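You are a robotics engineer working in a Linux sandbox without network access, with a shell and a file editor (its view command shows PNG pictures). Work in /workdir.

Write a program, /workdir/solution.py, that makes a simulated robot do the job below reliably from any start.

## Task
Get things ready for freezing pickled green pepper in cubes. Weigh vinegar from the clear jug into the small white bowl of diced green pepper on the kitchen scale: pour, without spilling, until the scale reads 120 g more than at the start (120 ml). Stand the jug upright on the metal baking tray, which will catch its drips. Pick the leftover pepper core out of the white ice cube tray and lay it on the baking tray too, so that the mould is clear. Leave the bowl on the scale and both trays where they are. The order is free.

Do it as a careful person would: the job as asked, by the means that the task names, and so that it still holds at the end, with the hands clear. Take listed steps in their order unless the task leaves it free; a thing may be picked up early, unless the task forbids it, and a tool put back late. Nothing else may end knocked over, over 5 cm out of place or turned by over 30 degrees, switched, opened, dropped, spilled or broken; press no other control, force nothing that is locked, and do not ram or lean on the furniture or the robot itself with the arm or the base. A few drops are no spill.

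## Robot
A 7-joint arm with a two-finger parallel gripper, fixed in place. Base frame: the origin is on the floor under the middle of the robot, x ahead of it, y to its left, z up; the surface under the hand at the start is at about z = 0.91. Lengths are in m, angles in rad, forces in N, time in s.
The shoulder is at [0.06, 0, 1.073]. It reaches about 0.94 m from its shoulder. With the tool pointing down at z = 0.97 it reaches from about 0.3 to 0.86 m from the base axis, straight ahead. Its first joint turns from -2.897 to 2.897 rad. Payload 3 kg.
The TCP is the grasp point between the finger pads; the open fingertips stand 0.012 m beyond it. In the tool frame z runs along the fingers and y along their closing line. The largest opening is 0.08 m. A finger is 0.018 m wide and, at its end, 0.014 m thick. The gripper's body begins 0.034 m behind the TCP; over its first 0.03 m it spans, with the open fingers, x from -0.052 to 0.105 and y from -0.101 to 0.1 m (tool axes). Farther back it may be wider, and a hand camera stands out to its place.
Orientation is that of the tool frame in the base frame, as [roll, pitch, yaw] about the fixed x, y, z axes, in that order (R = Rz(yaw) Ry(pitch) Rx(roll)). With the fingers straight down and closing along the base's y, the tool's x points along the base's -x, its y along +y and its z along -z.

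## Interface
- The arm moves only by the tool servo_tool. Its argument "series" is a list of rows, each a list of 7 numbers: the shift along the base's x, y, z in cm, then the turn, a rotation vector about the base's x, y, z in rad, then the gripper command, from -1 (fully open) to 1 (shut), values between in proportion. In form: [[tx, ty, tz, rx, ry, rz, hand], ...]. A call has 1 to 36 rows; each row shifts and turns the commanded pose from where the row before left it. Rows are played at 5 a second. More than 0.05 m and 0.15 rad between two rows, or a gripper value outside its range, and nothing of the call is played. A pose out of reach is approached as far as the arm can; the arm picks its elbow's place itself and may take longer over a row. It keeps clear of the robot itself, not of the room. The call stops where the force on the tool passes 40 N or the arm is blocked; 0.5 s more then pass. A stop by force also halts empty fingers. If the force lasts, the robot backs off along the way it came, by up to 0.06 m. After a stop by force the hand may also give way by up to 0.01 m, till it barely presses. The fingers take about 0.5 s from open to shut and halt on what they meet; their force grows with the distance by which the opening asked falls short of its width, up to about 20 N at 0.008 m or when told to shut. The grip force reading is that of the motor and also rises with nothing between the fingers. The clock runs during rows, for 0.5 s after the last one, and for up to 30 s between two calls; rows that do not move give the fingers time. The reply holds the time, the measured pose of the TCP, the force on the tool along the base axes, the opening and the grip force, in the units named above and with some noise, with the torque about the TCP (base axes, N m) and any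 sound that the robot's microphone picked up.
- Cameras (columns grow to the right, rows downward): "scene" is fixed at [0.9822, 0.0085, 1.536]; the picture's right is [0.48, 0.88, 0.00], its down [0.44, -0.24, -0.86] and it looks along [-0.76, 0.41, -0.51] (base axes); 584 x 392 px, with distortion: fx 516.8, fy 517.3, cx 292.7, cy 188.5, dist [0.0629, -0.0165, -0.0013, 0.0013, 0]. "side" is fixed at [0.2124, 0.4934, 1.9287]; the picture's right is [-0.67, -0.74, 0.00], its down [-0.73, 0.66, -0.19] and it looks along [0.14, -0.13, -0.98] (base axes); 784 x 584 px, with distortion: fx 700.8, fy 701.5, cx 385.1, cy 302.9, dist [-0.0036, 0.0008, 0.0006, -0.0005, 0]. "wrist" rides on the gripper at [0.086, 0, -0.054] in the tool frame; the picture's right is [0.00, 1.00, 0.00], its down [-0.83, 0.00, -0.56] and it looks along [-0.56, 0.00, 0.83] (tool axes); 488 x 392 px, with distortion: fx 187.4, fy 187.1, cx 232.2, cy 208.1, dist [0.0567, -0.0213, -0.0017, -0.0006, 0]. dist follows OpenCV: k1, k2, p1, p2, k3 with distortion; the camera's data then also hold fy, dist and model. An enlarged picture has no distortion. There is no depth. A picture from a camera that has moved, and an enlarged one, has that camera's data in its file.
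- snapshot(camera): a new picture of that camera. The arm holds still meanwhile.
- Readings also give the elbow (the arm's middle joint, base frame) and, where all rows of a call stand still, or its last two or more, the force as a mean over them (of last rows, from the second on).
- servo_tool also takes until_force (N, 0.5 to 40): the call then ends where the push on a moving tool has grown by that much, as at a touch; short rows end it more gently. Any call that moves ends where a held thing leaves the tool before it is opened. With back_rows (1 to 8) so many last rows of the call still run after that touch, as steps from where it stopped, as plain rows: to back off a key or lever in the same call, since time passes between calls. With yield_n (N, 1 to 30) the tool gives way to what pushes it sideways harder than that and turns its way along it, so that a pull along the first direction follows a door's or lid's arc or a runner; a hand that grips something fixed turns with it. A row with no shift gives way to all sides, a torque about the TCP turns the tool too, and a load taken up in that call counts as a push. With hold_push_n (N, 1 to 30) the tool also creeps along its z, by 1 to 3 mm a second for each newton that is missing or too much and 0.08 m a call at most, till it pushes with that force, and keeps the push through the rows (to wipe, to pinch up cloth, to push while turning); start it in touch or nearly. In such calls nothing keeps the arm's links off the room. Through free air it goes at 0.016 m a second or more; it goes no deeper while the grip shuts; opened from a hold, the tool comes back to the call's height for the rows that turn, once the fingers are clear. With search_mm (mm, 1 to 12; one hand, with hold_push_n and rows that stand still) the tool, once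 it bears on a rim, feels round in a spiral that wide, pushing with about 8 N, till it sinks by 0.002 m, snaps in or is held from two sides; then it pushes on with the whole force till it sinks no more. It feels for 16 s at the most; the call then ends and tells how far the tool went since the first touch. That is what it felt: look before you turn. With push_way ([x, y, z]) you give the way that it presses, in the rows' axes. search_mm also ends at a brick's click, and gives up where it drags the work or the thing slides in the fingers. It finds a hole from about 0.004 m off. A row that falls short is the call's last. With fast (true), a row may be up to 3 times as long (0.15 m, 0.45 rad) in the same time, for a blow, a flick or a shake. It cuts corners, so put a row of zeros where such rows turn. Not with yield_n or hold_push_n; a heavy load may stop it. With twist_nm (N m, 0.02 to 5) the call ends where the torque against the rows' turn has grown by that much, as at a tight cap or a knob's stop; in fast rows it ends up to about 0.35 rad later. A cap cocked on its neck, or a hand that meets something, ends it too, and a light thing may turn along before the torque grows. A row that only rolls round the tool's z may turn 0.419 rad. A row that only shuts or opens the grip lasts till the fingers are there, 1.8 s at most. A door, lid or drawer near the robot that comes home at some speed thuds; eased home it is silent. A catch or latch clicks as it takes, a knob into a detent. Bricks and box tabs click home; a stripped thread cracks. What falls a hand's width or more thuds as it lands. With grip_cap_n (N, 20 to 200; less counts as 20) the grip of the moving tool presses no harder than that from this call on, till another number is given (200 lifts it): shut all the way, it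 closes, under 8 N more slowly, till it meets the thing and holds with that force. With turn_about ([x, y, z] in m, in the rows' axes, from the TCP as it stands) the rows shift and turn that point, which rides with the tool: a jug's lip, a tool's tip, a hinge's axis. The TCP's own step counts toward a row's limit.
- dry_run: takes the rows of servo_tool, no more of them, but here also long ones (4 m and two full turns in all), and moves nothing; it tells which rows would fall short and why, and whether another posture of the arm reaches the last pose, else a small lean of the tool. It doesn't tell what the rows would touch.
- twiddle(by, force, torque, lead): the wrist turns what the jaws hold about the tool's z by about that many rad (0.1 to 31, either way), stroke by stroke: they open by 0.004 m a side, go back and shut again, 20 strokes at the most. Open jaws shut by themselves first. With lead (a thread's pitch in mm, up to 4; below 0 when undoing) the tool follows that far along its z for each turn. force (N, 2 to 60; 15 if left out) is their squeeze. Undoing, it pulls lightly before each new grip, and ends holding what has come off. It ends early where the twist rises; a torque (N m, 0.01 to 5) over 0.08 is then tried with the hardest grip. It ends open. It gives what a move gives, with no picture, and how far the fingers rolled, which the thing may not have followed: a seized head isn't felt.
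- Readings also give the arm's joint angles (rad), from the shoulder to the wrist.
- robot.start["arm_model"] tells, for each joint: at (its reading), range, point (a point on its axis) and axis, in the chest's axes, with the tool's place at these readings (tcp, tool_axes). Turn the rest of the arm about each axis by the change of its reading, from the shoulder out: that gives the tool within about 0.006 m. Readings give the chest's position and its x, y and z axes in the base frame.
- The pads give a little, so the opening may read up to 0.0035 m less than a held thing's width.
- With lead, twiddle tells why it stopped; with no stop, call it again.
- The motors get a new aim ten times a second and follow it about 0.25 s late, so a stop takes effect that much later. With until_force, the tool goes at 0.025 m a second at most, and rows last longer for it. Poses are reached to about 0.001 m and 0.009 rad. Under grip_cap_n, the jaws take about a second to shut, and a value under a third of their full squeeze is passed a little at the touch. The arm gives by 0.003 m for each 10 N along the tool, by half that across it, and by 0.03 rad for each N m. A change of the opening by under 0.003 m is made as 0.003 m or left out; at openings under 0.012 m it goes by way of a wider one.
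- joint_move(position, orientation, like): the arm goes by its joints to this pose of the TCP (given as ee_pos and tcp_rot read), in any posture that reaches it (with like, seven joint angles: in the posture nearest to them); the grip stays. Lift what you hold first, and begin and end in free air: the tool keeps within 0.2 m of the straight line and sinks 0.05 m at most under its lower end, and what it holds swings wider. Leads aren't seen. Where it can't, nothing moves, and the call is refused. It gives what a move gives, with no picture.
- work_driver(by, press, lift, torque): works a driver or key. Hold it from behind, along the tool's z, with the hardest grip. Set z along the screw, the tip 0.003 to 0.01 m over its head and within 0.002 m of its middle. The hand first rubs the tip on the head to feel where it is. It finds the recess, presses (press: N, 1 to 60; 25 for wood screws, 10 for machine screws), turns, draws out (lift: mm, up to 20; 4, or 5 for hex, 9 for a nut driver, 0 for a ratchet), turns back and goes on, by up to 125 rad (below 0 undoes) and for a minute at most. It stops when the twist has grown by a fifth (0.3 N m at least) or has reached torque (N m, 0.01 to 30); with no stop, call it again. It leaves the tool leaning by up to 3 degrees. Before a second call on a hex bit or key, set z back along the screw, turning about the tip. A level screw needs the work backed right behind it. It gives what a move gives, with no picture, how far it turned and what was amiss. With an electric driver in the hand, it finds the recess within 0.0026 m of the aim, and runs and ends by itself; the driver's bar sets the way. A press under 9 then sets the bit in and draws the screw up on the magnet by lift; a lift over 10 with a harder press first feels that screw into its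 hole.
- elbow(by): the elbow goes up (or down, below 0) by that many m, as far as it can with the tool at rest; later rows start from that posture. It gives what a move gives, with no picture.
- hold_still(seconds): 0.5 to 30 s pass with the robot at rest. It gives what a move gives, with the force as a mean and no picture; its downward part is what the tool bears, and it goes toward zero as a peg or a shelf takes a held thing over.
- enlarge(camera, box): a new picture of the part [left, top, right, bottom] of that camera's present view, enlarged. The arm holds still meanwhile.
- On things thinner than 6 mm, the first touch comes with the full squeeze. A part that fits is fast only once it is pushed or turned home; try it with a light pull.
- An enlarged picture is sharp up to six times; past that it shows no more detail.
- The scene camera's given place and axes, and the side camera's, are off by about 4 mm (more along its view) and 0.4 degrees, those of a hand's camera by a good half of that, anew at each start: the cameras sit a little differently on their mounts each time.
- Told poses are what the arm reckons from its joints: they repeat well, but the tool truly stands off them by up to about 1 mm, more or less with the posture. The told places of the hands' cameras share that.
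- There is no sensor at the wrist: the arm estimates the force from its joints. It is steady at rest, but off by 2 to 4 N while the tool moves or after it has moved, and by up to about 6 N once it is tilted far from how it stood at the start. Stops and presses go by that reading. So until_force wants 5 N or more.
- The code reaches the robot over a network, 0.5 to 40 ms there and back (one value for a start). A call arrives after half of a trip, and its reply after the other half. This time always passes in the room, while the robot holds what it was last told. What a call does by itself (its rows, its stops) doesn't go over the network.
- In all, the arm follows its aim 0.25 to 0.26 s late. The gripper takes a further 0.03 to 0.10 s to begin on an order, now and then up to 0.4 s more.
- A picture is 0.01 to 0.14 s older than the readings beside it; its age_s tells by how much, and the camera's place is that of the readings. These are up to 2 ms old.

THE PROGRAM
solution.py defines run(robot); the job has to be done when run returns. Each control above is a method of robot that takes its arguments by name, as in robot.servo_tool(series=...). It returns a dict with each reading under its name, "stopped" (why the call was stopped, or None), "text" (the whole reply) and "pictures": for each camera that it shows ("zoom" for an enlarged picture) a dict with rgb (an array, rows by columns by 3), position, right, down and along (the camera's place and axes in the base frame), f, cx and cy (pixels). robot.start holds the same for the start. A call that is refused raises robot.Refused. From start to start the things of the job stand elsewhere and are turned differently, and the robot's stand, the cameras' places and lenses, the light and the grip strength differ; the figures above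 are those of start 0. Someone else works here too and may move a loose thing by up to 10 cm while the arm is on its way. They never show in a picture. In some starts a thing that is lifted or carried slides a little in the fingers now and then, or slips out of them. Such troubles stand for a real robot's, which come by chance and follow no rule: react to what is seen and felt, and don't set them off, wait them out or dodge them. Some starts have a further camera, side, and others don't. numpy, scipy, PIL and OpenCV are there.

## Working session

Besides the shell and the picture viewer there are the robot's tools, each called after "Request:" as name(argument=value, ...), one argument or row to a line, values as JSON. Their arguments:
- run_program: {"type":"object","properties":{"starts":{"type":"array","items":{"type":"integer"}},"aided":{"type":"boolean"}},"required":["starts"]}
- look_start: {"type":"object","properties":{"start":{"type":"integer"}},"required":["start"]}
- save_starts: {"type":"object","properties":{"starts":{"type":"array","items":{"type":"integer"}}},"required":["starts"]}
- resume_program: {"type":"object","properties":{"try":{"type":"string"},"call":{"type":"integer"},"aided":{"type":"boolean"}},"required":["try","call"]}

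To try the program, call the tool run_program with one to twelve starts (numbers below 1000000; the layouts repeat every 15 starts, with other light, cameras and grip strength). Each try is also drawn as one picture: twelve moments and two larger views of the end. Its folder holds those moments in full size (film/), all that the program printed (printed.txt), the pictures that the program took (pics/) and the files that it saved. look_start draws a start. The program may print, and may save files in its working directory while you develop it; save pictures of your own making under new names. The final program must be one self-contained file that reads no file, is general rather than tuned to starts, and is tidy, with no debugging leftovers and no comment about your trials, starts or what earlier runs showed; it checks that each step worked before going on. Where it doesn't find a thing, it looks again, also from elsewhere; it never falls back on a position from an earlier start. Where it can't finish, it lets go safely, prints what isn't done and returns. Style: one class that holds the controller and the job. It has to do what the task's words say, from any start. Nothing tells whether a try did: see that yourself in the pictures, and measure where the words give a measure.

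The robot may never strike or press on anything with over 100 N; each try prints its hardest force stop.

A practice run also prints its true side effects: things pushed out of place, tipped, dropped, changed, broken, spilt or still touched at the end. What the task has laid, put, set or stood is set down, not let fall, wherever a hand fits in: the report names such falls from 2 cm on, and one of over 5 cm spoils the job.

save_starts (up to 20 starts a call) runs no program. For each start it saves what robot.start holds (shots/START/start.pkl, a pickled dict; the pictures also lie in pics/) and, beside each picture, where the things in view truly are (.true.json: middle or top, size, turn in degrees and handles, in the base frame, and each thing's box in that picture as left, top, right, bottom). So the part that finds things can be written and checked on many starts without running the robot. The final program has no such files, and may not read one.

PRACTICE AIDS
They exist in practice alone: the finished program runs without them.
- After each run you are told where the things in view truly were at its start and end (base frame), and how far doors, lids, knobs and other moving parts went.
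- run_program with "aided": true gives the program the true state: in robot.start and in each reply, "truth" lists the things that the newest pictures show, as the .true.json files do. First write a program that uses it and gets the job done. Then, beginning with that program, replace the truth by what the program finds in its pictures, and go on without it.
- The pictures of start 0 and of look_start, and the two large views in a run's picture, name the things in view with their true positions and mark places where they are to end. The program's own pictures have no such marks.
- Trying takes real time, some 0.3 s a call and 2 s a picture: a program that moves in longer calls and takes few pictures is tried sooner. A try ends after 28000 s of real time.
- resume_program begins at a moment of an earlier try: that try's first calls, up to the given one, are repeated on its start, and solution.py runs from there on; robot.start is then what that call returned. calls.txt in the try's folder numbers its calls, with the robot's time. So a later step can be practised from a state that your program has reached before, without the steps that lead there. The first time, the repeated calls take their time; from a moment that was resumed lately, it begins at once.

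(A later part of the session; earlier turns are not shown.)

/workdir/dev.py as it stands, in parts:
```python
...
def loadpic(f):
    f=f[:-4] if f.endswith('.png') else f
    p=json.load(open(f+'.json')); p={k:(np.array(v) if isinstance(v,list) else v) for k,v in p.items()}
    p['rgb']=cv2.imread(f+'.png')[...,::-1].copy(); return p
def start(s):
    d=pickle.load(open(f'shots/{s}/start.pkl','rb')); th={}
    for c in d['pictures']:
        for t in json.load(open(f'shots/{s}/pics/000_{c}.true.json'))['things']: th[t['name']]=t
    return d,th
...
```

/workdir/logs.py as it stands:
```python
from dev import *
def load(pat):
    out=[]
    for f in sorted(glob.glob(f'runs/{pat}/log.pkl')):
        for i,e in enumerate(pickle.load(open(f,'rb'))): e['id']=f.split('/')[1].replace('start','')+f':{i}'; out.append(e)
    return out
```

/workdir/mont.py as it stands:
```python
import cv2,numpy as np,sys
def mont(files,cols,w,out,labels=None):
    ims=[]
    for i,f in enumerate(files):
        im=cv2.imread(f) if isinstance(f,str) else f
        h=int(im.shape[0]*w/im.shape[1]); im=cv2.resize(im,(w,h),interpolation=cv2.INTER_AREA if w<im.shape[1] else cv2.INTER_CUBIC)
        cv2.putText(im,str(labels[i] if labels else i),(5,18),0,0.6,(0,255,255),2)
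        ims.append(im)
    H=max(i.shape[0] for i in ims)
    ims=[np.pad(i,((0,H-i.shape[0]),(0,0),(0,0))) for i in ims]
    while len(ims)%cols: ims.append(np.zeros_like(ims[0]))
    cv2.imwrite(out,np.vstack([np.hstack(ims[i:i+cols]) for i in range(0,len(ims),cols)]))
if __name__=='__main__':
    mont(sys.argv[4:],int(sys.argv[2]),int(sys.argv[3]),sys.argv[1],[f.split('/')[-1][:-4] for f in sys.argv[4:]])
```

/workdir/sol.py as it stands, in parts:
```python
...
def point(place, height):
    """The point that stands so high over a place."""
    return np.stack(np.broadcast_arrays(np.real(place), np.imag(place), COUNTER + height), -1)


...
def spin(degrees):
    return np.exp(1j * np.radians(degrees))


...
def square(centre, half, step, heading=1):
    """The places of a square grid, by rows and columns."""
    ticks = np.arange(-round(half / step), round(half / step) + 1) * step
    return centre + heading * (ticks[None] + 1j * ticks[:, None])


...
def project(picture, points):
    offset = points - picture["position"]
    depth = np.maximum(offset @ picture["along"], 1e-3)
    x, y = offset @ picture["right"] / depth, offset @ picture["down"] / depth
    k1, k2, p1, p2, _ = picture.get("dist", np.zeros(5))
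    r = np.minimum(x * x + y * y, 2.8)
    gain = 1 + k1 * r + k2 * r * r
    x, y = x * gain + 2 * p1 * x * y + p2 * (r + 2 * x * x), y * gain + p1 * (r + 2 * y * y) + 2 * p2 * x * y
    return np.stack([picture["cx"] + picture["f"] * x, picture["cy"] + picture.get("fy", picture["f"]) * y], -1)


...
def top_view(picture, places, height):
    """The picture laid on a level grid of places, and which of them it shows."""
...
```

Request:
run_program(
  starts=[117,118,119,120,121,122,123,124],
)

```text
start 117: the program ran to its end; ended at 153 s after 163 calls; force stops 0; side effects: none; picture: runs/062_start117/film.png
truly, at the start (base frame, m): measuring jug middle [0.677, 0.343, 0.982], turned -161.0 degrees; small white bowl middle [0.477, 0.633, 0.961], turned 135.0 degrees; tray top [0.431, 0.18, 0.914], turned -124.0 degrees; red pepper core middle [0.203, 0.47, 0.958], turned -140.0 degrees; ice cube tray middle [0.223, 0.463, 0.926], turned -135.0 degrees; freezer door middle [-0.233, 0.655, 1.265], turned to 0.0 degrees (shut 0.0, open 112.0)
truly, at the end (base frame, m): measuring jug middle [0.405, 0.123, 0.986], turned -52.0 degrees; small white bowl middle [0.477, 0.633, 0.961], turned 135.0 degrees; tray top [0.431, 0.18, 0.914], turned -124.0 degrees; red pepper core middle [0.477, 0.246, 0.931], turned -140.0 degrees; baking tray middle [0.431, 0.18, 0.919], turned -124.0 degrees; kitchen scale tare button middle [0.441, 0.519, 0.929], slid to -0.0 (shut 0.0, open 0.002)
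truly, parts that move: freezer door turns from 0 (shut) to 112 (open) degrees: 0 at the start, 0 to 0 on the way, 0 at the end; kitchen scale tare button slides from 0 (shut) to 2 (open) mm: -0 at the start, -0 to -0 on the way, -0 at the end; top sink unit drawer slides from 0 (shut) to 475 (open) mm: 0 at the start, 0 to 0 on the way, 0 at the end; dish soap flip lid turns from 0 (shut) to 150 (open) degrees: -0 at the start, -0 to -0 on the way, -0 at the end; tap spout turns from 0 (shut) to 60 (open) degrees: 0 at the start, 0 to 0 on the way, 0 at the end
The scale reads 120 g more than at the start.

start 118: the program ran to its end; ended at 145 s after 158 calls; force stops 0; side effects: none; picture: runs/062_start118/film.png
truly, at the start (base frame, m): measuring jug middle [0.596, 0.296, 0.982], turned -148.0 degrees; small white bowl middle [0.472, 0.557, 0.961], turned 135.0 degrees; tray top [0.395, 0.182, 0.914], turned 135.0 degrees; red pepper core middle [0.198, 0.394, 0.958], turned -140.0 degrees; ice cube tray middle [0.218, 0.387, 0.926], turned -135.0 degrees; freezer door middle [-0.198, 0.62, 1.265], turned to 0.0 degrees (shut 0.0, open 112.0); kitchen scale tare button middle [0.436, 0.443, 0.929], slid to -0.0 (shut 0.0, open 0.002); green pepper chunk middle [0.444, 0.544, 0.935], turned -149.0 degrees; green pepper chunk middle [0.447, 0.573, 0.935], turned 152.0 degrees; green pepper chunk middle [0.47, 0.526, 0.935], turned -94.0 degrees; kitchen scale middle [0.458, 0.543, 0.919], turned -45.0 degrees
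truly, at the end (base frame, m): measuring jug middle [0.445, 0.129, 0.986], turned -56.0 degrees; small white bowl middle [0.472, 0.557, 0.961], turned 135.0 degrees; tray top [0.395, 0.182, 0.914], turned 135.0 degrees; red pepper core middle [0.335, 0.241, 0.931], turned -141.0 degrees; baking tray middle [0.395, 0.182, 0.919], turned 135.0 degrees; kitchen scale tare button middle [0.436, 0.443, 0.929], slid to -0.0 (shut 0.0, open 0.002); dish soap flip lid middle [0.783, 0.359, 1.129], turned to -0.0 degrees (shut 0.0, open 150.0); ice cube tray middle [0.218, 0.387, 0.926], turned -135.0 degrees
truly, parts that move: freezer door turns from 0 (shut) to 112 (open) degrees: 0 at the start, 0 to 0 on the way, 0 at the end; kitchen scale tare button slides from 0 (shut) to 2 (open) mm: -0 at the start, -0 to -0 on the way, -0 at the end; dish soap flip lid turns from 0 (shut) to 150 (open) degrees: -0 at the start, -0 to -0 on the way, -0 at the end; tap spout turns from 0 (shut) to 60 (open) degrees: 0 at the start, 0 to 0 on the way, 0 at the end
The scale reads 120 g more than at the start.

start 119: the program ran to its end; ended at 166 s after 179 calls; force stops 0; side effects: none; picture: runs/062_start119/film.png
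truly, at the start (base frame, m): measuring jug middle [0.277, 0.71, 0.982], turned 80.0 degrees; small white bowl middle [0.09, 0.778, 0.961], turned -180.0 degrees; tray top [0.3, 0.458, 0.914], turned -180.0 degrees; red pepper core middle [0.012, 0.469, 0.958], turned -95.0 degrees
truly, at the end (base frame, m): measuring jug middle [0.376, 0.453, 0.986], turned -21.0 degrees; small white bowl middle [0.09, 0.778, 0.961], turned 180.0 degrees; tray top [0.3, 0.458, 0.914], turned -180.0 degrees; red pepper core middle [0.22, 0.459, 0.931], turned -89.0 degrees; baking tray middle [0.3, 0.458, 0.919], turned -180.0 degrees; kitchen scale tare button middle [0.145, 0.672, 0.929], slid to -0.0 (shut 0.0, open 0.002); dish soap flip lid middle [0.45, 0.858, 1.129], turned to -0.0 degrees (shut 0.0, open 150.0); ice cube tray middle [0.032, 0.478, 0.926], turned -90.0 degrees
truly, parts that move: kitchen scale tare button slides from 0 (shut) to 2 (open) mm: -0 at the start, -0 to -0 on the way, -0 at the end; dish soap flip lid turns from 0 (shut) to 150 (open) degrees: -0 at the start, -0 to -0 on the way, -0 at the end
The scale reads 119 g more than at the start.

start 120: the program ran to its end; ended at 158 s after 167 calls; force stops 0; side effects: none; picture: runs/062_start120/film.png
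truly, at the start (base frame, m): measuring jug middle [0.576, 0.4, 0.982], turned -140.0 degrees; small white bowl middle [0.422, 0.653, 0.961], turned 135.0 degrees; tray top [0.315, 0.27, 0.914], turned 39.0 degrees; red pepper core middle [0.148, 0.489, 0.958], turned -140.0 degrees; ice cube tray middle [0.168, 0.483, 0.926], turned -135.0 degrees
truly, at the end (base frame, m): measuring jug middle [0.276, 0.225, 0.986], turned -47.0 degrees; small white bowl middle [0.422, 0.653, 0.961], turned 135.0 degrees; tray top [0.315, 0.27, 0.914], turned 39.0 degrees; red pepper core middle [0.381, 0.322, 0.931], turned -141.0 degrees; baking tray middle [0.315, 0.27, 0.919], turned 39.0 degrees; ice cube tray middle [0.168, 0.483, 0.926], turned -135.0 degrees; kitchen scale tare button middle [0.386, 0.539, 0.929], slid to -0.0 (shut 0.0, open 0.002); green pepper chunk middle [0.405, 0.622, 0.935], turned -82.0 degrees; green pepper chunk middle [0.412, 0.642, 0.935], turned -9.0 degrees; kitchen scale middle [0.408, 0.639, 0.919], turned -45.0 degrees; green pepper chunk middle [0.403, 0.661, 0.935], turned -146.0 degrees; green pepper chunk middle [0.439, 0.649, 0.935], turned 18.0 degrees
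truly, parts that move: kitchen scale tare button slides from 0 (shut) to 2 (open) mm: -0 at the start, -0 to -0 on the way, -0 at the end; freezer door turns from 0 (shut) to 112 (open) degrees: 0 at the start, 0 to 0 on the way, 0 at the end; dish soap flip lid turns from 0 (shut) to 150 (open) degrees: -0 at the start, -0 to -0 on the way, -0 at the end
The scale reads 119 g more than at the start.

start 121: the program ran to its end; ended at 139 s after 157 calls; force stops 0; side effects: none; picture: runs/062_start121/film.png
truly, at the start (base frame, m): measuring jug middle [0.552, 0.332, 0.982], turned -43.0 degrees; small white bowl middle [0.421, 0.577, 0.961], turned 135.0 degrees; tray top [0.356, 0.222, 0.914], turned -32.0 degrees; red pepper core middle [0.147, 0.414, 0.958], turned -140.0 degrees; ice cube tray middle [0.167, 0.407, 0.926], turned -135.0 degrees; kitchen scale tare button middle [0.385, 0.463, 0.929], slid to -0.0 (shut 0.0, open 0.002); baking tray middle [0.356, 0.222, 0.919], turned -32.0 degrees; green pepper chunk middle [0.393, 0.564, 0.935], turned -149.0 degrees; green pepper chunk middle [0.42, 0.546, 0.935], turned -94.0 degrees; kitchen scale middle [0.407, 0.563, 0.919], turned -45.0 degrees; green pepper chunk middle [0.396, 0.593, 0.935], turned 152.0 degrees; green pepper chunk middle [0.447, 0.56, 0.935], turned -37.0 degrees
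truly, at the end (base frame, m): measuring jug middle [0.417, 0.18, 0.986], turned -51.0 degrees; small white bowl middle [0.421, 0.577, 0.961], turned 135.0 degrees; tray top [0.356, 0.222, 0.914], turned -32.0 degrees; red pepper core middle [0.282, 0.267, 0.931], turned -142.0 degrees; baking tray middle [0.356, 0.222, 0.919], turned -32.0 degrees; kitchen scale tare button middle [0.385, 0.463, 0.929], slid to -0.0 (shut 0.0, open 0.002); dish soap flip lid middle [0.732, 0.379, 1.129], turned to -0.0 degrees (shut 0.0, open 150.0); dish soap middle [0.733, 0.379, 1.016], turned -45.0 degrees; ice cube tray middle [0.167, 0.407, 0.926], turned -135.0 degrees; green pepper chunk middle [0.416, 0.558, 0.935], turned -100.0 degrees; green pepper chunk middle [0.44, 0.561, 0.935], turned -23.0 degrees
truly, parts that move: kitchen scale tare button slides from 0 (shut) to 2 (open) mm: -0 at the start, -0 to -0 on the way, -0 at the end; top sink unit drawer slides from 0 (shut) to 475 (open) mm: 0 at the start, 0 to 0 on the way, 0 at the end; dish soap flip lid turns from 0 (shut) to 150 (open) degrees: -0 at the start, -0 to -0 on the way, -0 at the end; second sink unit drawer slides from 0 (shut) to 475 (open) mm: 0 at the start, 0 to 0 on the way, 0 at the end; tap spout turns from 0 (shut) to 60 (open) degrees: 0 at the start, 0 to 0 on the way, 0 at the end
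The scale reads 119 g more than at the start.

start 122: the program ran to its end; ended at 148 s after 166 calls; force stops 0; side effects: none; picture: runs/062_start122/film.png
truly, at the start (base frame, m): measuring jug middle [0.57, 0.424, 0.982], turned -4.0 degrees; small white bowl middle [0.45, 0.676, 0.961], turned 135.0 degrees; tray top [0.414, 0.218, 0.916], turned -59.0 degrees; red pepper core middle [0.176, 0.513, 0.958], turned -140.0 degrees; ice cube tray middle [0.195, 0.506, 0.926], turned -135.0 degrees
truly, at the end (base frame, m): measuring jug middle [0.449, 0.161, 0.989], turned -49.0 degrees; small white bowl middle [0.45, 0.676, 0.961], turned 135.0 degrees; tray top [0.414, 0.218, 0.916], turned -59.0 degrees; red pepper core middle [0.369, 0.291, 0.932], turned -141.0 degrees; baking tray middle [0.414, 0.218, 0.921], turned -59.0 degrees; dish soap flip lid middle [0.76, 0.477, 1.129], turned to -0.0 degrees (shut 0.0, open 150.0)
truly, parts that move: kitchen scale tare button slides from 0 (shut) to 2 (open) mm: -0 at the start, -0 to -0 on the way, -0 at the end; dish soap flip lid turns from 0 (shut) to 150 (open) degrees: -0 at the start, -0 to -0 on the way, -0 at the end; tap spout turns from 0 (shut) to 60 (open) degrees: 0 at the start, 0 to 0 on the way, 0 at the end
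The scale reads 120 g more than at the start.

start 123: the program ran to its end; ended at 151 s after 163 calls; force stops 0; side effects: none; picture: runs/062_start123/film.png
truly, at the start (base frame, m): measuring jug middle [0.575, 0.439, 0.982], turned 137.0 degrees; small white bowl middle [0.421, 0.654, 0.961], turned 135.0 degrees; tray top [0.315, 0.318, 0.914], turned 53.0 degrees; red pepper core middle [0.147, 0.491, 0.958], turned -140.0 degrees; ice cube tray middle [0.166, 0.484, 0.926], turned -135.0 degrees; freezer door middle [-0.233, 0.655, 1.265], turned to 0.0 degrees (shut 0.0, open 112.0); baking tray middle [0.315, 0.318, 0.919], turned 53.0 degrees
truly, at the end (base frame, m): measuring jug middle [0.295, 0.257, 0.986], turned -44.0 degrees; small white bowl middle [0.421, 0.654, 0.961], turned 135.0 degrees; tray top [0.315, 0.318, 0.914], turned 53.0 degrees; red pepper core middle [0.363, 0.382, 0.931], turned -142.0 degrees; baking tray middle [0.315, 0.318, 0.919], turned 53.0 degrees; ice cube tray middle [0.166, 0.484, 0.926], turned -135.0 degrees; kitchen scale tare button middle [0.385, 0.54, 0.929], slid to -0.0 (shut 0.0, open 0.002); green pepper chunk middle [0.393, 0.64, 0.935], turned -106.0 degrees; green pepper chunk middle [0.424, 0.633, 0.935], turned -46.0 degrees; kitchen scale middle [0.407, 0.64, 0.919], turned -45.0 degrees; dish soap flip lid middle [0.732, 0.456, 1.129], turned to -0.0 degrees (shut 0.0, open 150.0); green pepper chunk middle [0.447, 0.651, 0.935], turned 24.0 degrees
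truly, parts that move: freezer door turns from 0 (shut) to 112 (open) degrees: 0 at the start, 0 to 0 on the way, 0 at the end; kitchen scale tare button slides from 0 (shut) to 2 (open) mm: -0 at the start, -0 to -0 on the way, -0 at the end; top sink unit drawer slides from 0 (shut) to 475 (open) mm: 0 at the start, 0 to 0 on the way, 0 at the end; dish soap flip lid turns from 0 (shut) to 150 (open) degrees: -0 at the start, -0 to -0 on the way, -0 at the end
The scale reads 119 g more than at the start.

start 124: the program ran to its end; ended at 186 s after 187 calls; force stops 0; side effects: none; picture: runs/062_start124/film.png
truly, at the start (base frame, m): measuring jug middle [0.606, 0.324, 0.982], turned -81.0 degrees; small white bowl middle [0.429, 0.584, 0.961], turned 135.0 degrees; tray top [0.363, 0.153, 0.914], turned -44.0 degrees; red pepper core middle [0.154, 0.421, 0.958], turned -140.0 degrees; dish soap flip lid middle [0.739, 0.386, 1.129], turned to -0.0 degrees (shut 0.0, open 150.0); tap spout middle [0.941, 0.12, 1.182], turned to 0.0 degrees (shut 0.0, open 60.0); baking tray middle [0.363, 0.153, 0.919], turned -44.0 degrees
truly, at the end (base frame, m): measuring jug middle [0.332, 0.183, 0.986], turned -52.0 degrees; small white bowl middle [0.429, 0.584, 0.961], turned 135.0 degrees; tray top [0.363, 0.153, 0.914], turned -44.0 degrees; red pepper core middle [0.427, 0.096, 0.931], turned -134.0 degrees; baking tray middle [0.363, 0.153, 0.919], turned -44.0 degrees; kitchen scale tare button middle [0.392, 0.47, 0.929], slid to -0.0 (shut 0.0, open 0.002); ice cube tray middle [0.174, 0.414, 0.926], turned -135.0 degrees; dish soap flip lid middle [0.739, 0.386, 1.129], turned to -0.0 degrees (shut 0.0, open 150.0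); green pepper chunk middle [0.431, 0.561, 0.935], turned -95.0 degrees; green pepper chunk middle [0.406, 0.578, 0.935], turned -150.0 degrees; green pepper chunk middle [0.452, 0.57, 0.935], turned -16.0 degrees; kitchen scale middle [0.414, 0.57, 0.919], turned -45.0 degrees; top sink unit drawer middle [0.351, 0.393, 0.788], slid to 0.0 (shut 0.0, open 0.475); green pepper chunk middle [0.443, 0.592, 0.935], turned 10.0 degrees; dish soap middle [0.74, 0.386, 1.016], turned -45.0 degrees; green pepper chunk middle [0.417, 0.603, 0.935], turned 156.0 degrees
truly, parts that move: dish soap flip lid turns from 0 (shut) to 150 (open) degrees: -0 at the start, -0 to -0 on the way, -0 at the end; tap spout turns from 0 (shut) to 60 (open) degrees: 0 at the start, 0 to 0 on the way, 0 at the end; kitchen scale tare button slides from 0 (shut) to 2 (open) mm: -0 at the start, -0 to -0 on the way, -0 at the end; top sink unit drawer slides from 0 (shut) to 475 (open) mm: 0 at the start, 0 to 0 on the way, 0 at the end; second sink unit drawer slides from 0 (shut) to 475 (open) mm: 0 at the start, 0 to 0 on the way, 0 at the end
The scale reads 119 g more than at the start.
```

```bash
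cd /workdir; ls runs/062_start117/ runs/062_start117/film; ls runs/062_start117/pics | tail -20; cat t_last.py
```

```text
runs/062_start117/:
calls.txt
film
film.png
pics
printed.txt
solution.py

runs/062_start117/film:
00_0s.png
01_15s.png
02_26s.png
03_41s.png
04_50s.png
05_62s.png
06_86s.png
07_98s.png
08_110s.png
09_122s.png
10_138s.png
11_153s.png
155_zoom.json
155_zoom.png
157_zoom.json
157_zoom.png
159_zoom.json
159_zoom.png
162_zoom.json
162_zoom.png
164_zoom.json
164_zoom.png
169_zoom.json
169_zoom.png
170_zoom.json
170_zoom.png
174_zoom.json
174_zoom.png
182_zoom.json
182_zoom.png
183_zoom.json
183_zoom.png
from logs import *
from sol import *
from multiprocessing import Pool
E=[e for e in load('03[14]_*')+load('026_*') if e['kind']=='find' and e['name']=='jug' and e['true'] and e['reach']<0.1]
def f(i):
    e=E[i]; j=Job.__new__(Job); j.places=e['places']; j.headings=e['headings']; rng=np.random.default_rng(i); out=[]
    c=e['true'][0]
    for k in range(8):
        d=0 if k==0 else rng.uniform(0.02,0.05)*spin(rng.uniform(0,360))
        M=j.matches('jug',e['pics'],e['near']+d,e['reach'],e['heading'])
        M=[m for m in M if vinegar_share(e['pics'][0],m[1])>0.15]
        out.append((round(float(M[0][0]),2),int(1000*abs(M[0][1]-c))) if M else None)
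    return e['id'],out
if __name__=='__main__':
    for r in Pool(2).map(f,range(len(E))): print(*r)
```

View /workdir/runs/062_start124/film.png

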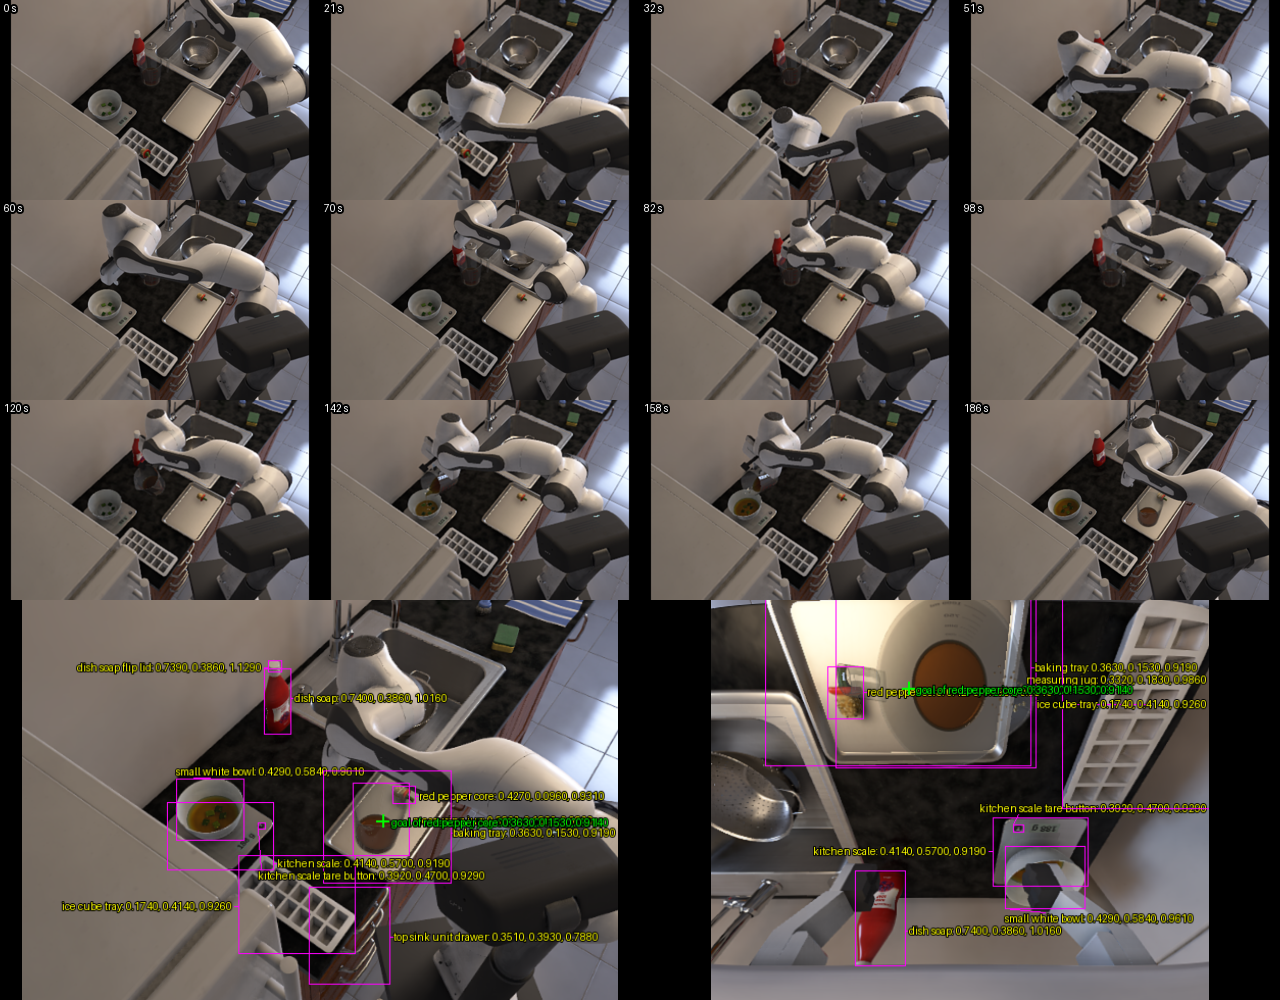

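```bash
cd /workdir; cat > t_disp.py <<'E'
import sys
from dev import *
import sol
tiles=[]
for run in sorted(sum((glob.glob('runs/'+p) for p in sys.argv[1:]),[])):
    s=int(run.split('start')[1]); d,th=start(s%15); b=th['small white bowl']; f=sol.spin(b['yaw'])*-1j
    disp=complex(*b['centre'][:2])-0.105*f; P=[]
    for j in sorted(glob.glob(run+'/pics/*_zoom.json')):
        p=json.load(open(j)); p={k:(np.array(v) if isinstance(v,list) else v) for k,v in p.items()}
        X=sol.point(disp,0.018); r=X-p['position']; z=r@p['along']
        if z<=0: continue
        from PIL import Image; w,h=Image.open(j[:-5]+'.png').size; q=project(p,X)
        if abs(q[0]/w-.5)<.2 and abs(q[1]/h-.5)<.3 and w/p['f']*z<0.17: P.append(j[:-5])
    ims=[]
    for n in (P[0],P[-1]) if P else ():
        v=sol.top_view(loadpic(n),sol.square(disp,0.04,0.0005,-1j*f),0.018)[0][::-1][45:115]
        ims.append(np.uint8(255*(v/v.max())**.7)[...,::-1])
    im=np.hstack(ims).copy() if ims else np.zeros((70,322,3),np.uint8); cv2.putText(im,str(s),(2,12),0,0.45,(0,0,255),1); tiles.append(im)
while len(tiles)%4: tiles.append(tiles[0]*0)
cv2.imwrite('v/m.png',np.vstack([np.hstack(tiles[i:i+4]) for i in range(0,len(tiles),4)]))
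E
python3 t_disp.py '062_*'
```

```text
(no output)
```

View /workdir/v/m.png

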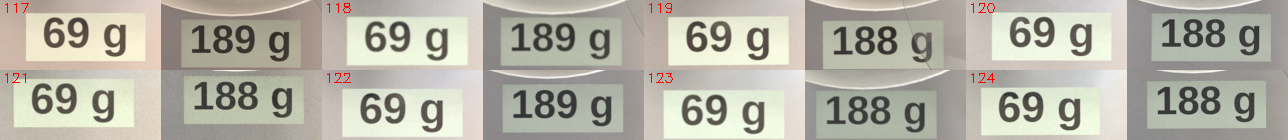

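Request:
run_program(
  starts=[125,126,127,128,129,130,131,132,133,134],
)

```text
start 125: the program ran to its end; ended at 471 s after 463 calls; force stops 0; side effects: jug tipped; spilled 259 ml or g; something was spilt; picture: runs/063_start125/film.png
truly, at the start (base frame, m): measuring jug middle [0.51, 0.377, 0.982], turned -69.0 degrees; small white bowl middle [0.436, 0.591, 0.961], turned 135.0 degrees; tray top [0.348, 0.206, 0.914], turned 144.0 degrees; red pepper core middle [0.162, 0.428, 0.958], turned -140.0 degrees; baking tray middle [0.348, 0.206, 0.919], turned 144.0 degrees
truly, at the end (base frame, m): measuring jug middle [0.499, 0.378, 0.958], turned -66.0 degrees; small white bowl middle [0.42, 0.613, 0.961], turned 140.0 degrees; tray top [0.348, 0.206, 0.914], turned 144.0 degrees; red pepper core middle [0.281, 0.255, 0.931], turned -131.0 degrees; ice cube tray middle [0.181, 0.421, 0.926], turned -135.0 degrees; kitchen scale tare button middle [0.4, 0.477, 0.929], slid to -0.0 (shut 0.0, open 0.002); green pepper chunk middle [0.399, 0.589, 0.935], turned -144.0 degrees; green pepper chunk middle [0.426, 0.574, 0.935], turned -88.0 degrees; kitchen scale middle [0.421, 0.577, 0.919], turned -45.0 degrees; green pepper chunk middle [0.399, 0.622, 0.935], turned 157.0 degrees; green pepper chunk middle [0.453, 0.588, 0.935], turned -32.0 degrees; baking tray middle [0.348, 0.206, 0.919], turned 144.0 degrees; green pepper chunk middle [0.454, 0.619, 0.935], turned 28.0 degrees; top sink unit drawer middle [0.351, 0.393, 0.788], slid to 0.0 (shut 0.0, open 0.475)
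truly, parts that move: dish soap flip lid turns from 0 (shut) to 150 (open) degrees: -0 at the start, -0 to -0 on the way, -0 at the end; kitchen scale tare button slides from 0 (shut) to 2 (open) mm: -0 at the start, -0 to -0 on the way, -0 at the end; top sink unit drawer slides from 0 (shut) to 475 (open) mm: 0 at the start, 0 to 0 on the way, 0 at the end; second sink unit drawer slides from 0 (shut) to 475 (open) mm: 0 at the start, 0 to 0 on the way, 0 at the end; tap spout turns from 0 (shut) to 60 (open) degrees: 0 at the start, 0 to 0 on the way, 0 at the end; tap lever turns from 0 (shut) to 40 (open) degrees: -0 at the start, -0 to -0 on the way, -0 at the end
Not done: weighing the vinegar and standing the jug on the baking tray (the jug is not to be seen).
The scale reads 0 g more than at the start.

start 126: the program ran to its end; ended at 143 s after 158 calls; force stops 0; side effects: none; picture: runs/063_start126/film.png
truly, at the start (base frame, m): measuring jug middle [0.556, 0.308, 0.982], turned 138.0 degrees; small white bowl middle [0.374, 0.6, 0.961], turned 135.0 degrees; tray top [0.328, 0.195, 0.914], turned 133.0 degrees; red pepper core middle [0.1, 0.437, 0.958], turned -140.0 degrees; ice cube tray middle [0.12, 0.43, 0.926], turned -135.0 degrees; kitchen scale tare button middle [0.338, 0.486, 0.929], slid to -0.0 (shut 0.0, open 0.002); green pepper chunk middle [0.345, 0.587, 0.935], turned -149.0 degrees; green pepper chunk middle [0.372, 0.569, 0.935], turned -94.0 degrees
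truly, at the end (base frame, m): measuring jug middle [0.378, 0.144, 0.986], turned -47.0 degrees; small white bowl middle [0.374, 0.6, 0.961], turned 135.0 degrees; tray top [0.328, 0.195, 0.914], turned 133.0 degrees; red pepper core middle [0.276, 0.267, 0.931], turned -141.0 degrees; baking tray middle [0.328, 0.195, 0.919], turned 133.0 degrees; dish soap flip lid middle [0.685, 0.402, 1.129], turned to -0.0 degrees (shut 0.0, open 150.0); dish soap middle [0.685, 0.402, 1.016], turned -45.0 degrees; kitchen scale tare button middle [0.338, 0.486, 0.929], slid to -0.0 (shut 0.0, open 0.002)
truly, parts that move: kitchen scale tare button slides from 0 (shut) to 2 (open) mm: -0 at the start, -0 to -0 on the way, -0 at the end; dish soap flip lid turns from 0 (shut) to 150 (open) degrees: -0 at the start, -0 to -0 on the way, -0 at the end; tap spout turns from 0 (shut) to 60 (open) degrees: 0 at the start, 0 to 0 on the way, 0 at the end
The scale reads 120 g more than at the start.

start 127: the program ran to its end; ended at 138 s after 161 calls; force stops 0; side effects: none; picture: runs/063_start127/film.png
truly, at the start (base frame, m): measuring jug middle [0.547, 0.401, 0.982], turned 87.0 degrees; small white bowl middle [0.429, 0.646, 0.961], turned 135.0 degrees; tray top [0.351, 0.272, 0.914], turned 135.0 degrees; red pepper core middle [0.155, 0.483, 0.958], turned -140.0 degrees; ice cube tray middle [0.174, 0.477, 0.926], turned -135.0 degrees; baking tray middle [0.351, 0.272, 0.919], turned 135.0 degrees; kitchen scale tare button middle [0.392, 0.532, 0.929], slid to -0.0 (shut 0.0, open 0.002)
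truly, at the end (base frame, m): measuring jug middle [0.403, 0.223, 0.986], turned -48.0 degrees; small white bowl middle [0.429, 0.646, 0.961], turned 135.0 degrees; tray top [0.351, 0.272, 0.914], turned 135.0 degrees; red pepper core middle [0.288, 0.332, 0.931], turned -144.0 degrees; baking tray middle [0.351, 0.272, 0.919], turned 135.0 degrees; kitchen scale tare button middle [0.392, 0.532, 0.929], slid to -0.0 (shut 0.0, open 0.002); dish soap flip lid middle [0.739, 0.448, 1.129], turned to -0.0 degrees (shut 0.0, open 150.0); ice cube tray middle [0.174, 0.477, 0.926], turned -135.0 degrees; top sink unit drawer middle [0.351, 0.393, 0.788], slid to 0.0 (shut 0.0, open 0.475)
truly, parts that move: kitchen scale tare button slides from 0 (shut) to 2 (open) mm: -0 at the start, -0 to -0 on the way, -0 at the end; top sink unit drawer slides from 0 (shut) to 475 (open) mm: 0 at the start, 0 to 0 on the way, 0 at the end; freezer door turns from 0 (shut) to 112 (open) degrees: 0 at the start, 0 to 0 on the way, 0 at the end; second sink unit drawer slides from 0 (shut) to 475 (open) mm: 0 at the start, 0 to 0 on the way, 0 at the end; third sink unit drawer slides from 0 (shut) to 475 (open) mm: 0 at the start, 0 to 0 on the way, 0 at the end; dish soap flip lid turns from 0 (shut) to 150 (open) degrees: -0 at the start, -0 to -0 on the way, -0 at the end
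The scale reads 119 g more than at the start.

start 128: the program ran to its end; ended at 146 s after 163 calls; force stops 0; side effects: none; picture: runs/063_start128/film.png
truly, at the start (base frame, m): measuring jug middle [0.553, 0.351, 0.982], turned 148.0 degrees; small white bowl middle [0.477, 0.562, 0.961], turned 135.0 degrees; tray top [0.4, 0.187, 0.914], turned 135.0 degrees; red pepper core middle [0.203, 0.399, 0.958], turned -140.0 degrees; ice cube tray middle [0.223, 0.392, 0.926], turned -135.0 degrees; baking tray middle [0.4, 0.187, 0.919], turned 135.0 degrees; kitchen scale tare button middle [0.441, 0.448, 0.929], slid to -0.0 (shut 0.0, open 0.002)
truly, at the end (base frame, m): measuring jug middle [0.45, 0.134, 0.986], turned -56.0 degrees; small white bowl middle [0.477, 0.562, 0.961], turned 135.0 degrees; tray top [0.4, 0.187, 0.914], turned 135.0 degrees; red pepper core middle [0.338, 0.247, 0.931], turned -141.0 degrees; baking tray middle [0.4, 0.187, 0.919], turned 135.0 degrees; kitchen scale tare button middle [0.441, 0.448, 0.929], slid to -0.0 (shut 0.0, open 0.002); dish soap flip lid middle [0.788, 0.364, 1.129], turned to -0.0 degrees (shut 0.0, open 150.0); ice cube tray middle [0.223, 0.392, 0.926], turned -135.0 degrees
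truly, parts that move: kitchen scale tare button slides from 0 (shut) to 2 (open) mm: -0 at the start, -0 to -0 on the way, -0 at the end; dish soap flip lid turns from 0 (shut) to 150 (open) degrees: -0 at the start, -0 to -0 on the way, -0 at the end
The scale reads 119 g more than at the start.

start 129: the program ran to its end; ended at 153 s after 164 calls; force stops 0; side effects: none; picture: runs/063_start129/film.png
truly, at the start (base frame, m): measuring jug middle [0.317, -0.564, 0.982], turned 47.0 degrees; small white bowl middle [0.601, -0.403, 0.961], turned 45.0 degrees; tray top [0.164, -0.301, 0.914], turned 60.0 degrees; red pepper core middle [0.438, -0.129, 0.958], turned 130.0 degrees; dish soap flip lid middle [0.403, -0.714, 1.129], turned to -0.0 degrees (shut 0.0, open 150.0); tap spout middle [0.085, -0.905, 1.182], turned to 0.0 degrees (shut 0.0, open 60.0)
truly, at the end (base frame, m): measuring jug middle [0.188, -0.258, 0.986], turned -146.0 degrees; small white bowl middle [0.601, -0.403, 0.961], turned 45.0 degrees; tray top [0.164, -0.301, 0.914], turned 60.0 degrees; red pepper core middle [0.123, -0.374, 0.931], turned 131.0 degrees; baking tray middle [0.164, -0.301, 0.919], turned 60.0 degrees; kitchen scale tare button middle [0.487, -0.367, 0.929], slid to -0.0 (shut 0.0, open 0.002); ice cube tray middle [0.431, -0.149, 0.926], turned 135.0 degrees; green pepper chunk middle [0.559, -0.391, 0.935], turned 178.0 degrees; dish soap flip lid middle [0.403, -0.714, 1.129], turned to -0.0 degrees (shut 0.0, open 150.0); green pepper chunk middle [0.579, -0.419, 0.935], turned -129.0 degrees; green pepper chunk middle [0.589, -0.387, 0.935], turned 117.0 degrees; top sink unit drawer middle [0.358, -0.315, 0.788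], slid to 0.0 (shut 0.0, open 0.475); kitchen scale middle [0.587, -0.389, 0.919], turned -135.0 degrees; green pepper chunk middle [0.611, -0.382, 0.935], turned 60.0 degrees; green pepper chunk middle [0.611, -0.415, 0.935], turned -74.0 degrees; dish soap middle [0.403, -0.714, 1.016], turned -135.0 degrees
truly, parts that move: dish soap flip lid turns from 0 (shut) to 150 (open) degrees: -0 at the start, -0 to -0 on the way, -0 at the end; tap spout turns from 0 (shut) to 60 (open) degrees: 0 at the start, 0 to 0 on the way, 0 at the end; kitchen scale tare button slides from 0 (shut) to 2 (open) mm: -0 at the start, -0 to -0 on the way, -0 at the end; top sink unit drawer slides from 0 (shut) to 475 (open) mm: 0 at the start, 0 to 0 on the way, 0 at the end; freezer door turns from 0 (shut) to 112 (open) degrees: 0 at the start, 0 to 0 on the way, 0 at the end; second sink unit drawer slides from 0 (shut) to 475 (open) mm: 0 at the start, 0 to 0 on the way, 0 at the end
The scale reads 122 g more than at the start.

start 130: the program ran to its end; ended at 172 s after 191 calls; force stops 0; side effects: none; picture: runs/063_start130/film.png
truly, at the start (base frame, m): measuring jug middle [0.688, -0.112, 0.982], turned 5.0 degrees; small white bowl middle [0.732, 0.11, 0.961], turned 90.0 degrees; tray top [0.398, -0.179, 0.914], turned -10.0 degrees; red pepper core middle [0.423, 0.188, 0.958], turned 175.0 degrees; dish soap flip lid middle [0.812, -0.25, 1.129], turned to -0.0 degrees (shut 0.0, open 150.0); baking tray middle [0.398, -0.179, 0.919], turned -10.0 degrees; dish soap middle [0.812, -0.25, 1.016], turned -90.0 degrees; kitchen scale tare button middle [0.626, 0.055, 0.929], slid to -0.0 (shut 0.0, open 0.002)
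truly, at the end (base frame, m): measuring jug middle [0.354, -0.177, 0.986], turned -100.0 degrees; small white bowl middle [0.732, 0.11, 0.961], turned 90.0 degrees; tray top [0.398, -0.179, 0.914], turned -10.0 degrees; red pepper core middle [0.48, -0.195, 0.931], turned 174.0 degrees; baking tray middle [0.398, -0.179, 0.919], turned -10.0 degrees; kitchen scale tare button middle [0.626, 0.055, 0.929], slid to -0.0 (shut 0.0, open 0.002); ice cube tray middle [0.432, 0.17, 0.926], turned -180.0 degrees; dish soap flip lid middle [0.812, -0.25, 1.129], turned to -0.0 degrees (shut 0.0, open 150.0); green pepper chunk middle [0.711, 0.092, 0.935], turned -141.0 degrees; green pepper chunk middle [0.71, 0.129, 0.935], turned 168.0 degrees; kitchen scale middle [0.712, 0.11, 0.919], turned -90.0 degrees; green pepper chunk middle [0.739, 0.093, 0.935], turned -79.0 degrees; dish soap middle [0.812, -0.25, 1.016], turned -90.0 degrees; green pepper chunk middle [0.755, 0.11, 0.935], turned -37.0 degrees; green pepper chunk middle [0.737, 0.141, 0.935], turned 111.0 degrees
truly, parts that move: dish soap flip lid turns from 0 (shut) to 150 (open) degrees: -0 at the start, -0 to -0 on the way, -0 at the end; kitchen scale tare button slides from 0 (shut) to 2 (open) mm: -0 at the start, -0 to -0 on the way, -0 at the end; tap spout turns from 0 (shut) to 60 (open) degrees: 0 at the start, 0 to 0 on the way, 0 at the end
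The scale reads 119 g more than at the start.

start 131: the program ran to its end; ended at 149 s after 155 calls; force stops 0; side effects: none; picture: runs/063_start131/film.png
truly, at the start (base frame, m): measuring jug middle [0.634, -0.084, 0.982], turned 110.0 degrees; small white bowl middle [0.703, 0.16, 0.961], turned 90.0 degrees; tray top [0.384, -0.082, 0.914], turned 109.0 degrees; red pepper core middle [0.394, 0.238, 0.958], turned 175.0 degrees; ice cube tray middle [0.403, 0.22, 0.926], turned -180.0 degrees; kitchen scale tare button middle [0.597, 0.105, 0.929], slid to -0.0 (shut 0.0, open 0.002); freezer door middle [0.298, 0.678, 1.265], turned to 0.0 degrees (shut 0.0, open 112.0); green pepper chunk middle [0.674, 0.171, 0.935], turned 166.0 degrees; green pepper chunk middle [0.697, 0.189, 0.935], turned 107.0 degrees; green pepper chunk middle [0.68, 0.139, 0.935], turned -139.0 degrees; kitchen scale middle [0.683, 0.16, 0.919], turned -90.0 degrees
truly, at the end (base frame, m): measuring jug middle [0.363, -0.036, 0.986], turned -96.0 degrees; small white bowl middle [0.703, 0.16, 0.961], turned 90.0 degrees; tray top [0.384, -0.082, 0.914], turned 109.0 degrees; red pepper core middle [0.412, -0.165, 0.931], turned 179.0 degrees; baking tray middle [0.384, -0.082, 0.919], turned 109.0 degrees; kitchen scale tare button middle [0.597, 0.105, 0.929], slid to -0.0 (shut 0.0, open 0.002); ice cube tray middle [0.403, 0.219, 0.926], turned -180.0 degrees; dish soap flip lid middle [0.783, -0.2, 1.129], turned to -0.0 degrees (shut 0.0, open 150.0); green pepper chunk middle [0.682, 0.135, 0.935], turned -148.0 degrees; green pepper chunk middle [0.66, 0.166, 0.935], turned 156.0 degrees; green pepper chunk middle [0.7, 0.142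, 0.935], turned -80.0 degrees; kitchen scale middle [0.683, 0.16, 0.919], turned -90.0 degrees; green pepper chunk middle [0.689, 0.185, 0.935], turned 104.0 degrees; green pepper chunk middle [0.712, 0.166, 0.935], turned -48.0 degrees; dish soap middle [0.783, -0.2, 1.016], turned -90.0 degrees
truly, parts that move: kitchen scale tare button slides from 0 (shut) to 2 (open) mm: -0 at the start, -0 to -0 on the way, -0 at the end; freezer door turns from 0 (shut) to 112 (open) degrees: 0 at the start, 0 to 0 on the way, 0 at the end; dish soap flip lid turns from 0 (shut) to 150 (open) degrees: -0 at the start, -0 to -0 on the way, -0 at the end; tap spout turns from 0 (shut) to 60 (open) degrees: 0 at the start, 0 to 0 on the way, 0 at the end
The scale reads 120 g more than at the start.

start 132: the program ran to its end; ended at 486 s after 520 calls; force stops 0; side effects: jug tipped; spilled 289 ml or g; something was spilt; picture: runs/063_start132/film.png
truly, at the start (base frame, m): measuring jug middle [0.677, 0.343, 0.982], turned -161.0 degrees; small white bowl middle [0.477, 0.633, 0.961], turned 135.0 degrees; tray top [0.431, 0.18, 0.914], turned -124.0 degrees; red pepper core middle [0.203, 0.47, 0.958], turned -140.0 degrees; ice cube tray middle [0.223, 0.463, 0.926], turned -135.0 degrees; kitchen scale tare button middle [0.441, 0.519, 0.929], slid to -0.0 (shut 0.0, open 0.002)
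truly, at the end (base frame, m): measuring jug middle [0.465, 0.463, 0.961], turned 121.0 degrees; small white bowl middle [0.478, 0.635, 0.961], turned 135.0 degrees; tray top [0.427, 0.174, 0.914], turned -123.0 degrees; red pepper core middle [0.474, 0.249, 0.931], turned -140.0 degrees; kitchen scale tare button middle [0.441, 0.519, 0.929], slid to -0.0 (shut 0.0, open 0.002); ice cube tray middle [0.223, 0.463, 0.926], turned -135.0 degrees; baking tray middle [0.427, 0.174, 0.919], turned -123.0 degrees; green pepper chunk middle [0.478, 0.603, 0.935], turned -94.0 degrees; green pepper chunk middle [0.449, 0.622, 0.935], turned -149.0 degrees; kitchen scale middle [0.463, 0.619, 0.919], turned -45.0 degrees; green pepper chunk middle [0.503, 0.619, 0.935], turned -37.0 degrees; green pepper chunk middle [0.452, 0.651, 0.935], turned 152.0 degrees; green pepper chunk middle [0.497, 0.649, 0.935], turned 30.0 degrees; dish soap flip lid middle [0.788, 0.435, 1.129], turned to -0.0 degrees (shut 0.0, open 150.0); dish soap middle [0.788, 0.435, 1.016], turned -45.0 degrees
truly, parts that move: kitchen scale tare button slides from 0 (shut) to 2 (open) mm: -0 at the start, -0 to -0 on the way, -0 at the end; dish soap flip lid turns from 0 (shut) to 150 (open) degrees: -0 at the start, -0 to -0 on the way, -0 at the end; tap spout turns from 0 (shut) to 60 (open) degrees: 0 at the start, 0 to 0 on the way, 0 at the end; tap lever turns from 0 (shut) to 40 (open) degrees: -0 at the start, -0 to -0 on the way, -0 at the end
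Not done: weighing the vinegar and standing the jug on the baking tray (the jug is not to be seen).
The scale reads 0 g more than at the start.

start 133: the program ran to its end; ended at 146 s after 169 calls; force stops 0; side effects: none; picture: runs/063_start133/film.png
truly, at the start (base frame, m): measuring jug middle [0.596, 0.296, 0.982], turned -148.0 degrees; small white bowl middle [0.472, 0.557, 0.961], turned 135.0 degrees; tray top [0.395, 0.182, 0.914], turned 135.0 degrees; red pepper core middle [0.198, 0.394, 0.958], turned -140.0 degrees; dish soap flip lid middle [0.783, 0.359, 1.129], turned to -0.0 degrees (shut 0.0, open 150.0); baking tray middle [0.395, 0.182, 0.919], turned 135.0 degrees; dish soap middle [0.783, 0.359, 1.016], turned -45.0 degrees; kitchen scale tare button middle [0.436, 0.443, 0.929], slid to -0.0 (shut 0.0, open 0.002)
truly, at the end (base frame, m): measuring jug middle [0.444, 0.131, 0.986], turned -56.0 degrees; small white bowl middle [0.472, 0.557, 0.961], turned 135.0 degrees; tray top [0.395, 0.182, 0.914], turned 135.0 degrees; red pepper core middle [0.332, 0.242, 0.931], turned -142.0 degrees; baking tray middle [0.395, 0.182, 0.919], turned 135.0 degrees; kitchen scale tare button middle [0.436, 0.443, 0.929], slid to -0.0 (shut 0.0, open 0.002); dish soap flip lid middle [0.783, 0.359, 1.129], turned to -0.0 degrees (shut 0.0, open 150.0); ice cube tray middle [0.218, 0.388, 0.926], turned -135.0 degrees
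truly, parts that move: dish soap flip lid turns from 0 (shut) to 150 (open) degrees: -0 at the start, -0 to -0 on the way, -0 at the end; kitchen scale tare button slides from 0 (shut) to 2 (open) mm: -0 at the start, -0 to -0 on the way, -0 at the end; top sink unit drawer slides from 0 (shut) to 475 (open) mm: 0 at the start, 0 to 0 on the way, 0 at the end; second sink unit drawer slides from 0 (shut) to 475 (open) mm: 0 at the start, 0 to 0 on the way, 0 at the end; tap spout turns from 0 (shut) to 60 (open) degrees: 0 at the start, 0 to 0 on the way, 0 at the end
The scale reads 122 g more than at the start.

start 134: the program ran to its end; ended at 173 s after 195 calls; force stops 0; side effects: none; picture: runs/063_start134/film.png
truly, at the start (base frame, m): measuring jug middle [0.277, 0.71, 0.982], turned 80.0 degrees; small white bowl middle [0.09, 0.778, 0.961], turned -180.0 degrees; tray top [0.3, 0.458, 0.914], turned -180.0 degrees; red pepper core middle [0.012, 0.469, 0.958], turned -95.0 degrees; baking tray middle [0.3, 0.458, 0.919], turned -180.0 degrees
truly, at the end (base frame, m): measuring jug middle [0.374, 0.453, 0.986], turned -20.0 degrees; small white bowl middle [0.09, 0.778, 0.961], turned -180.0 degrees; red pepper core middle [0.216, 0.455, 0.931], turned -92.0 degrees; baking tray middle [0.3, 0.458, 0.919], turned 180.0 degrees; kitchen scale tare button middle [0.145, 0.672, 0.929], slid to -0.0 (shut 0.0, open 0.002); dish soap flip lid middle [0.45, 0.858, 1.129], turned to -0.0 degrees (shut 0.0, open 150.0); ice cube tray middle [0.03, 0.478, 0.926], turned -90.0 degrees
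truly, parts that move: kitchen scale tare button slides from 0 (shut) to 2 (open) mm: -0 at the start, -0 to -0 on the way, -0 at the end; dish soap flip lid turns from 0 (shut) to 150 (open) degrees: -0 at the start, -0 to -0 on the way, -0 at the end
The scale reads 122 g more than at the start.
```

```bash
cd /workdir; for s in 125 132; do echo == $s; sed -n 45,72p runs/063_start$s/calls.txt | cut -c1-150 | tr '\n' ';'; echo; ls runs/063_start$s/film | tr '\n' ' '; cat runs/063_start$s/printed.txt; ls runs/063_start$s/pics | grep png | sed -n 15,32p | tr '\n' ' '; done; cat t_view.py
```

```text
== 125
45 50.7 s snapshot;46 50.8 s snapshot;47 50.8 s snapshot;48 52.6 s dry_run;49 56.1 s servo_tool;50 56.8 s servo_tool;51 56.9 s enlarge;52 58.0 s servo_tool;53 58.7 s servo_tool;54 58.7 s snapshot;55 61.0 s servo_tool;56 64.1 s servo_tool;57 66.4 s servo_tool;58 68.9 s servo_tool;59 70.0 s servo_tool;60 70.9 s servo_tool;61 72.0 s servo_tool;62 76.5 s servo_tool;63 76.5 s enlarge;64 78.0 s servo_tool;65 78.0 s enlarge;66 78.1 s enlarge;67 79.7 s servo_tool;68 79.8 s enlarge;69 81.4 s servo_tool;70 84.0 s servo_tool;71 85.1 s servo_tool;72 86.8 s servo_tool;
00_0s.png 01_70s.png 02_105s.png 03_178s.png 04_222s.png 05_276s.png 06_312s.png 07_354s.png 08_388s.png 09_432s.png 10_439s.png 11_471s.png Not done: weighing the vinegar and standing the jug on the baking tray (the jug is not to be seen).
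The scale reads 0 g more than at the start.
039_zoom.png 040_zoom.png 043_wrist.png 044_zoom.png 046_zoom.png 049_zoom.png 051_zoom.png 052_scene.png 053_wrist.png 054_side.png 059_zoom.png 062_wrist.png 074_zoom.png 076_zoom.png 077_zoom.png 079_zoom.png 089_zoom.png 092_scene.png == 132
45 55.1 s servo_tool;46 55.8 s servo_tool;47 55.9 s enlarge;48 56.2 s snapshot;49 56.2 s snapshot;50 56.3 s snapshot;51 58.1 s dry_run;52 62.6 s servo_tool;53 63.3 s servo_tool;54 63.3 s enlarge;55 64.7 s servo_tool;56 65.4 s servo_tool;57 65.4 s snapshot;58 67.8 s servo_tool;59 70.3 s servo_tool;60 72.2 s servo_tool;61 74.9 s servo_tool;62 76.0 s servo_tool;63 77.7 s servo_tool;64 78.8 s servo_tool;65 79.8 s servo_tool;66 84.3 s servo_tool;67 84.3 s enlarge;68 85.5 s servo_tool;69 85.5 s enlarge;70 87.0 s servo_tool;71 87.7 s servo_tool;72 87.7 s enlarge;
00_0s.png 01_68s.png 02_109s.png 03_176s.png 04_244s.png 05_286s.png 06_331s.png 07_362s.png 08_406s.png 09_449s.png 10_454s.png 11_486s.png Not done: weighing the vinegar and standing the jug on the baking tray (the jug is not to be seen).
The scale reads 0 g more than at the start.
037_zoom.png 038_zoom.png 042_wrist.png 043_zoom.png 045_zoom.png 047_zoom.png 050_scene.png 051_wrist.png 054_zoom.png 055_scene.png 056_wrist.png 057_side.png 062_zoom.png 065_wrist.png 078_zoom.png 080_zoom.png 083_zoom.png 087_scene.png from logs import *
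from sol import *
import sys
def draw(e,k=0):
    p=e['pics'][k]; im=gam(p['rgb'],0.8)[...,::-1].copy()
    if e['kind']=='find' and e['true'] and e['name']=='jug':
        c,d=e['true']; o=np.hstack(SHAPES['jug'][0])[0]; z=e['T']['measuring jug']['centre'][2]-0.982
        for q in project(p,point(c+plan(o)*d,o[:,2]+z))[::3]: cv2.circle(im,tuple(int(x) for x in q),1,(0,255,0),-1)
    f=f"v/{e['id'].split(':')[0]}_{e['n']}.png"; cv2.imwrite(f,im); return f
if __name__=='__main__':
    ns=[int(x) for x in sys.argv[2].split(',')]
    fs=[draw(e,-1) for e in load(sys.argv[1]) if e['n'] in ns]
    os.system(f'python3 mont.py v/m.png {sys.argv[3] if len(sys.argv)>3 else 4} 480 '+' '.join(fs))
```

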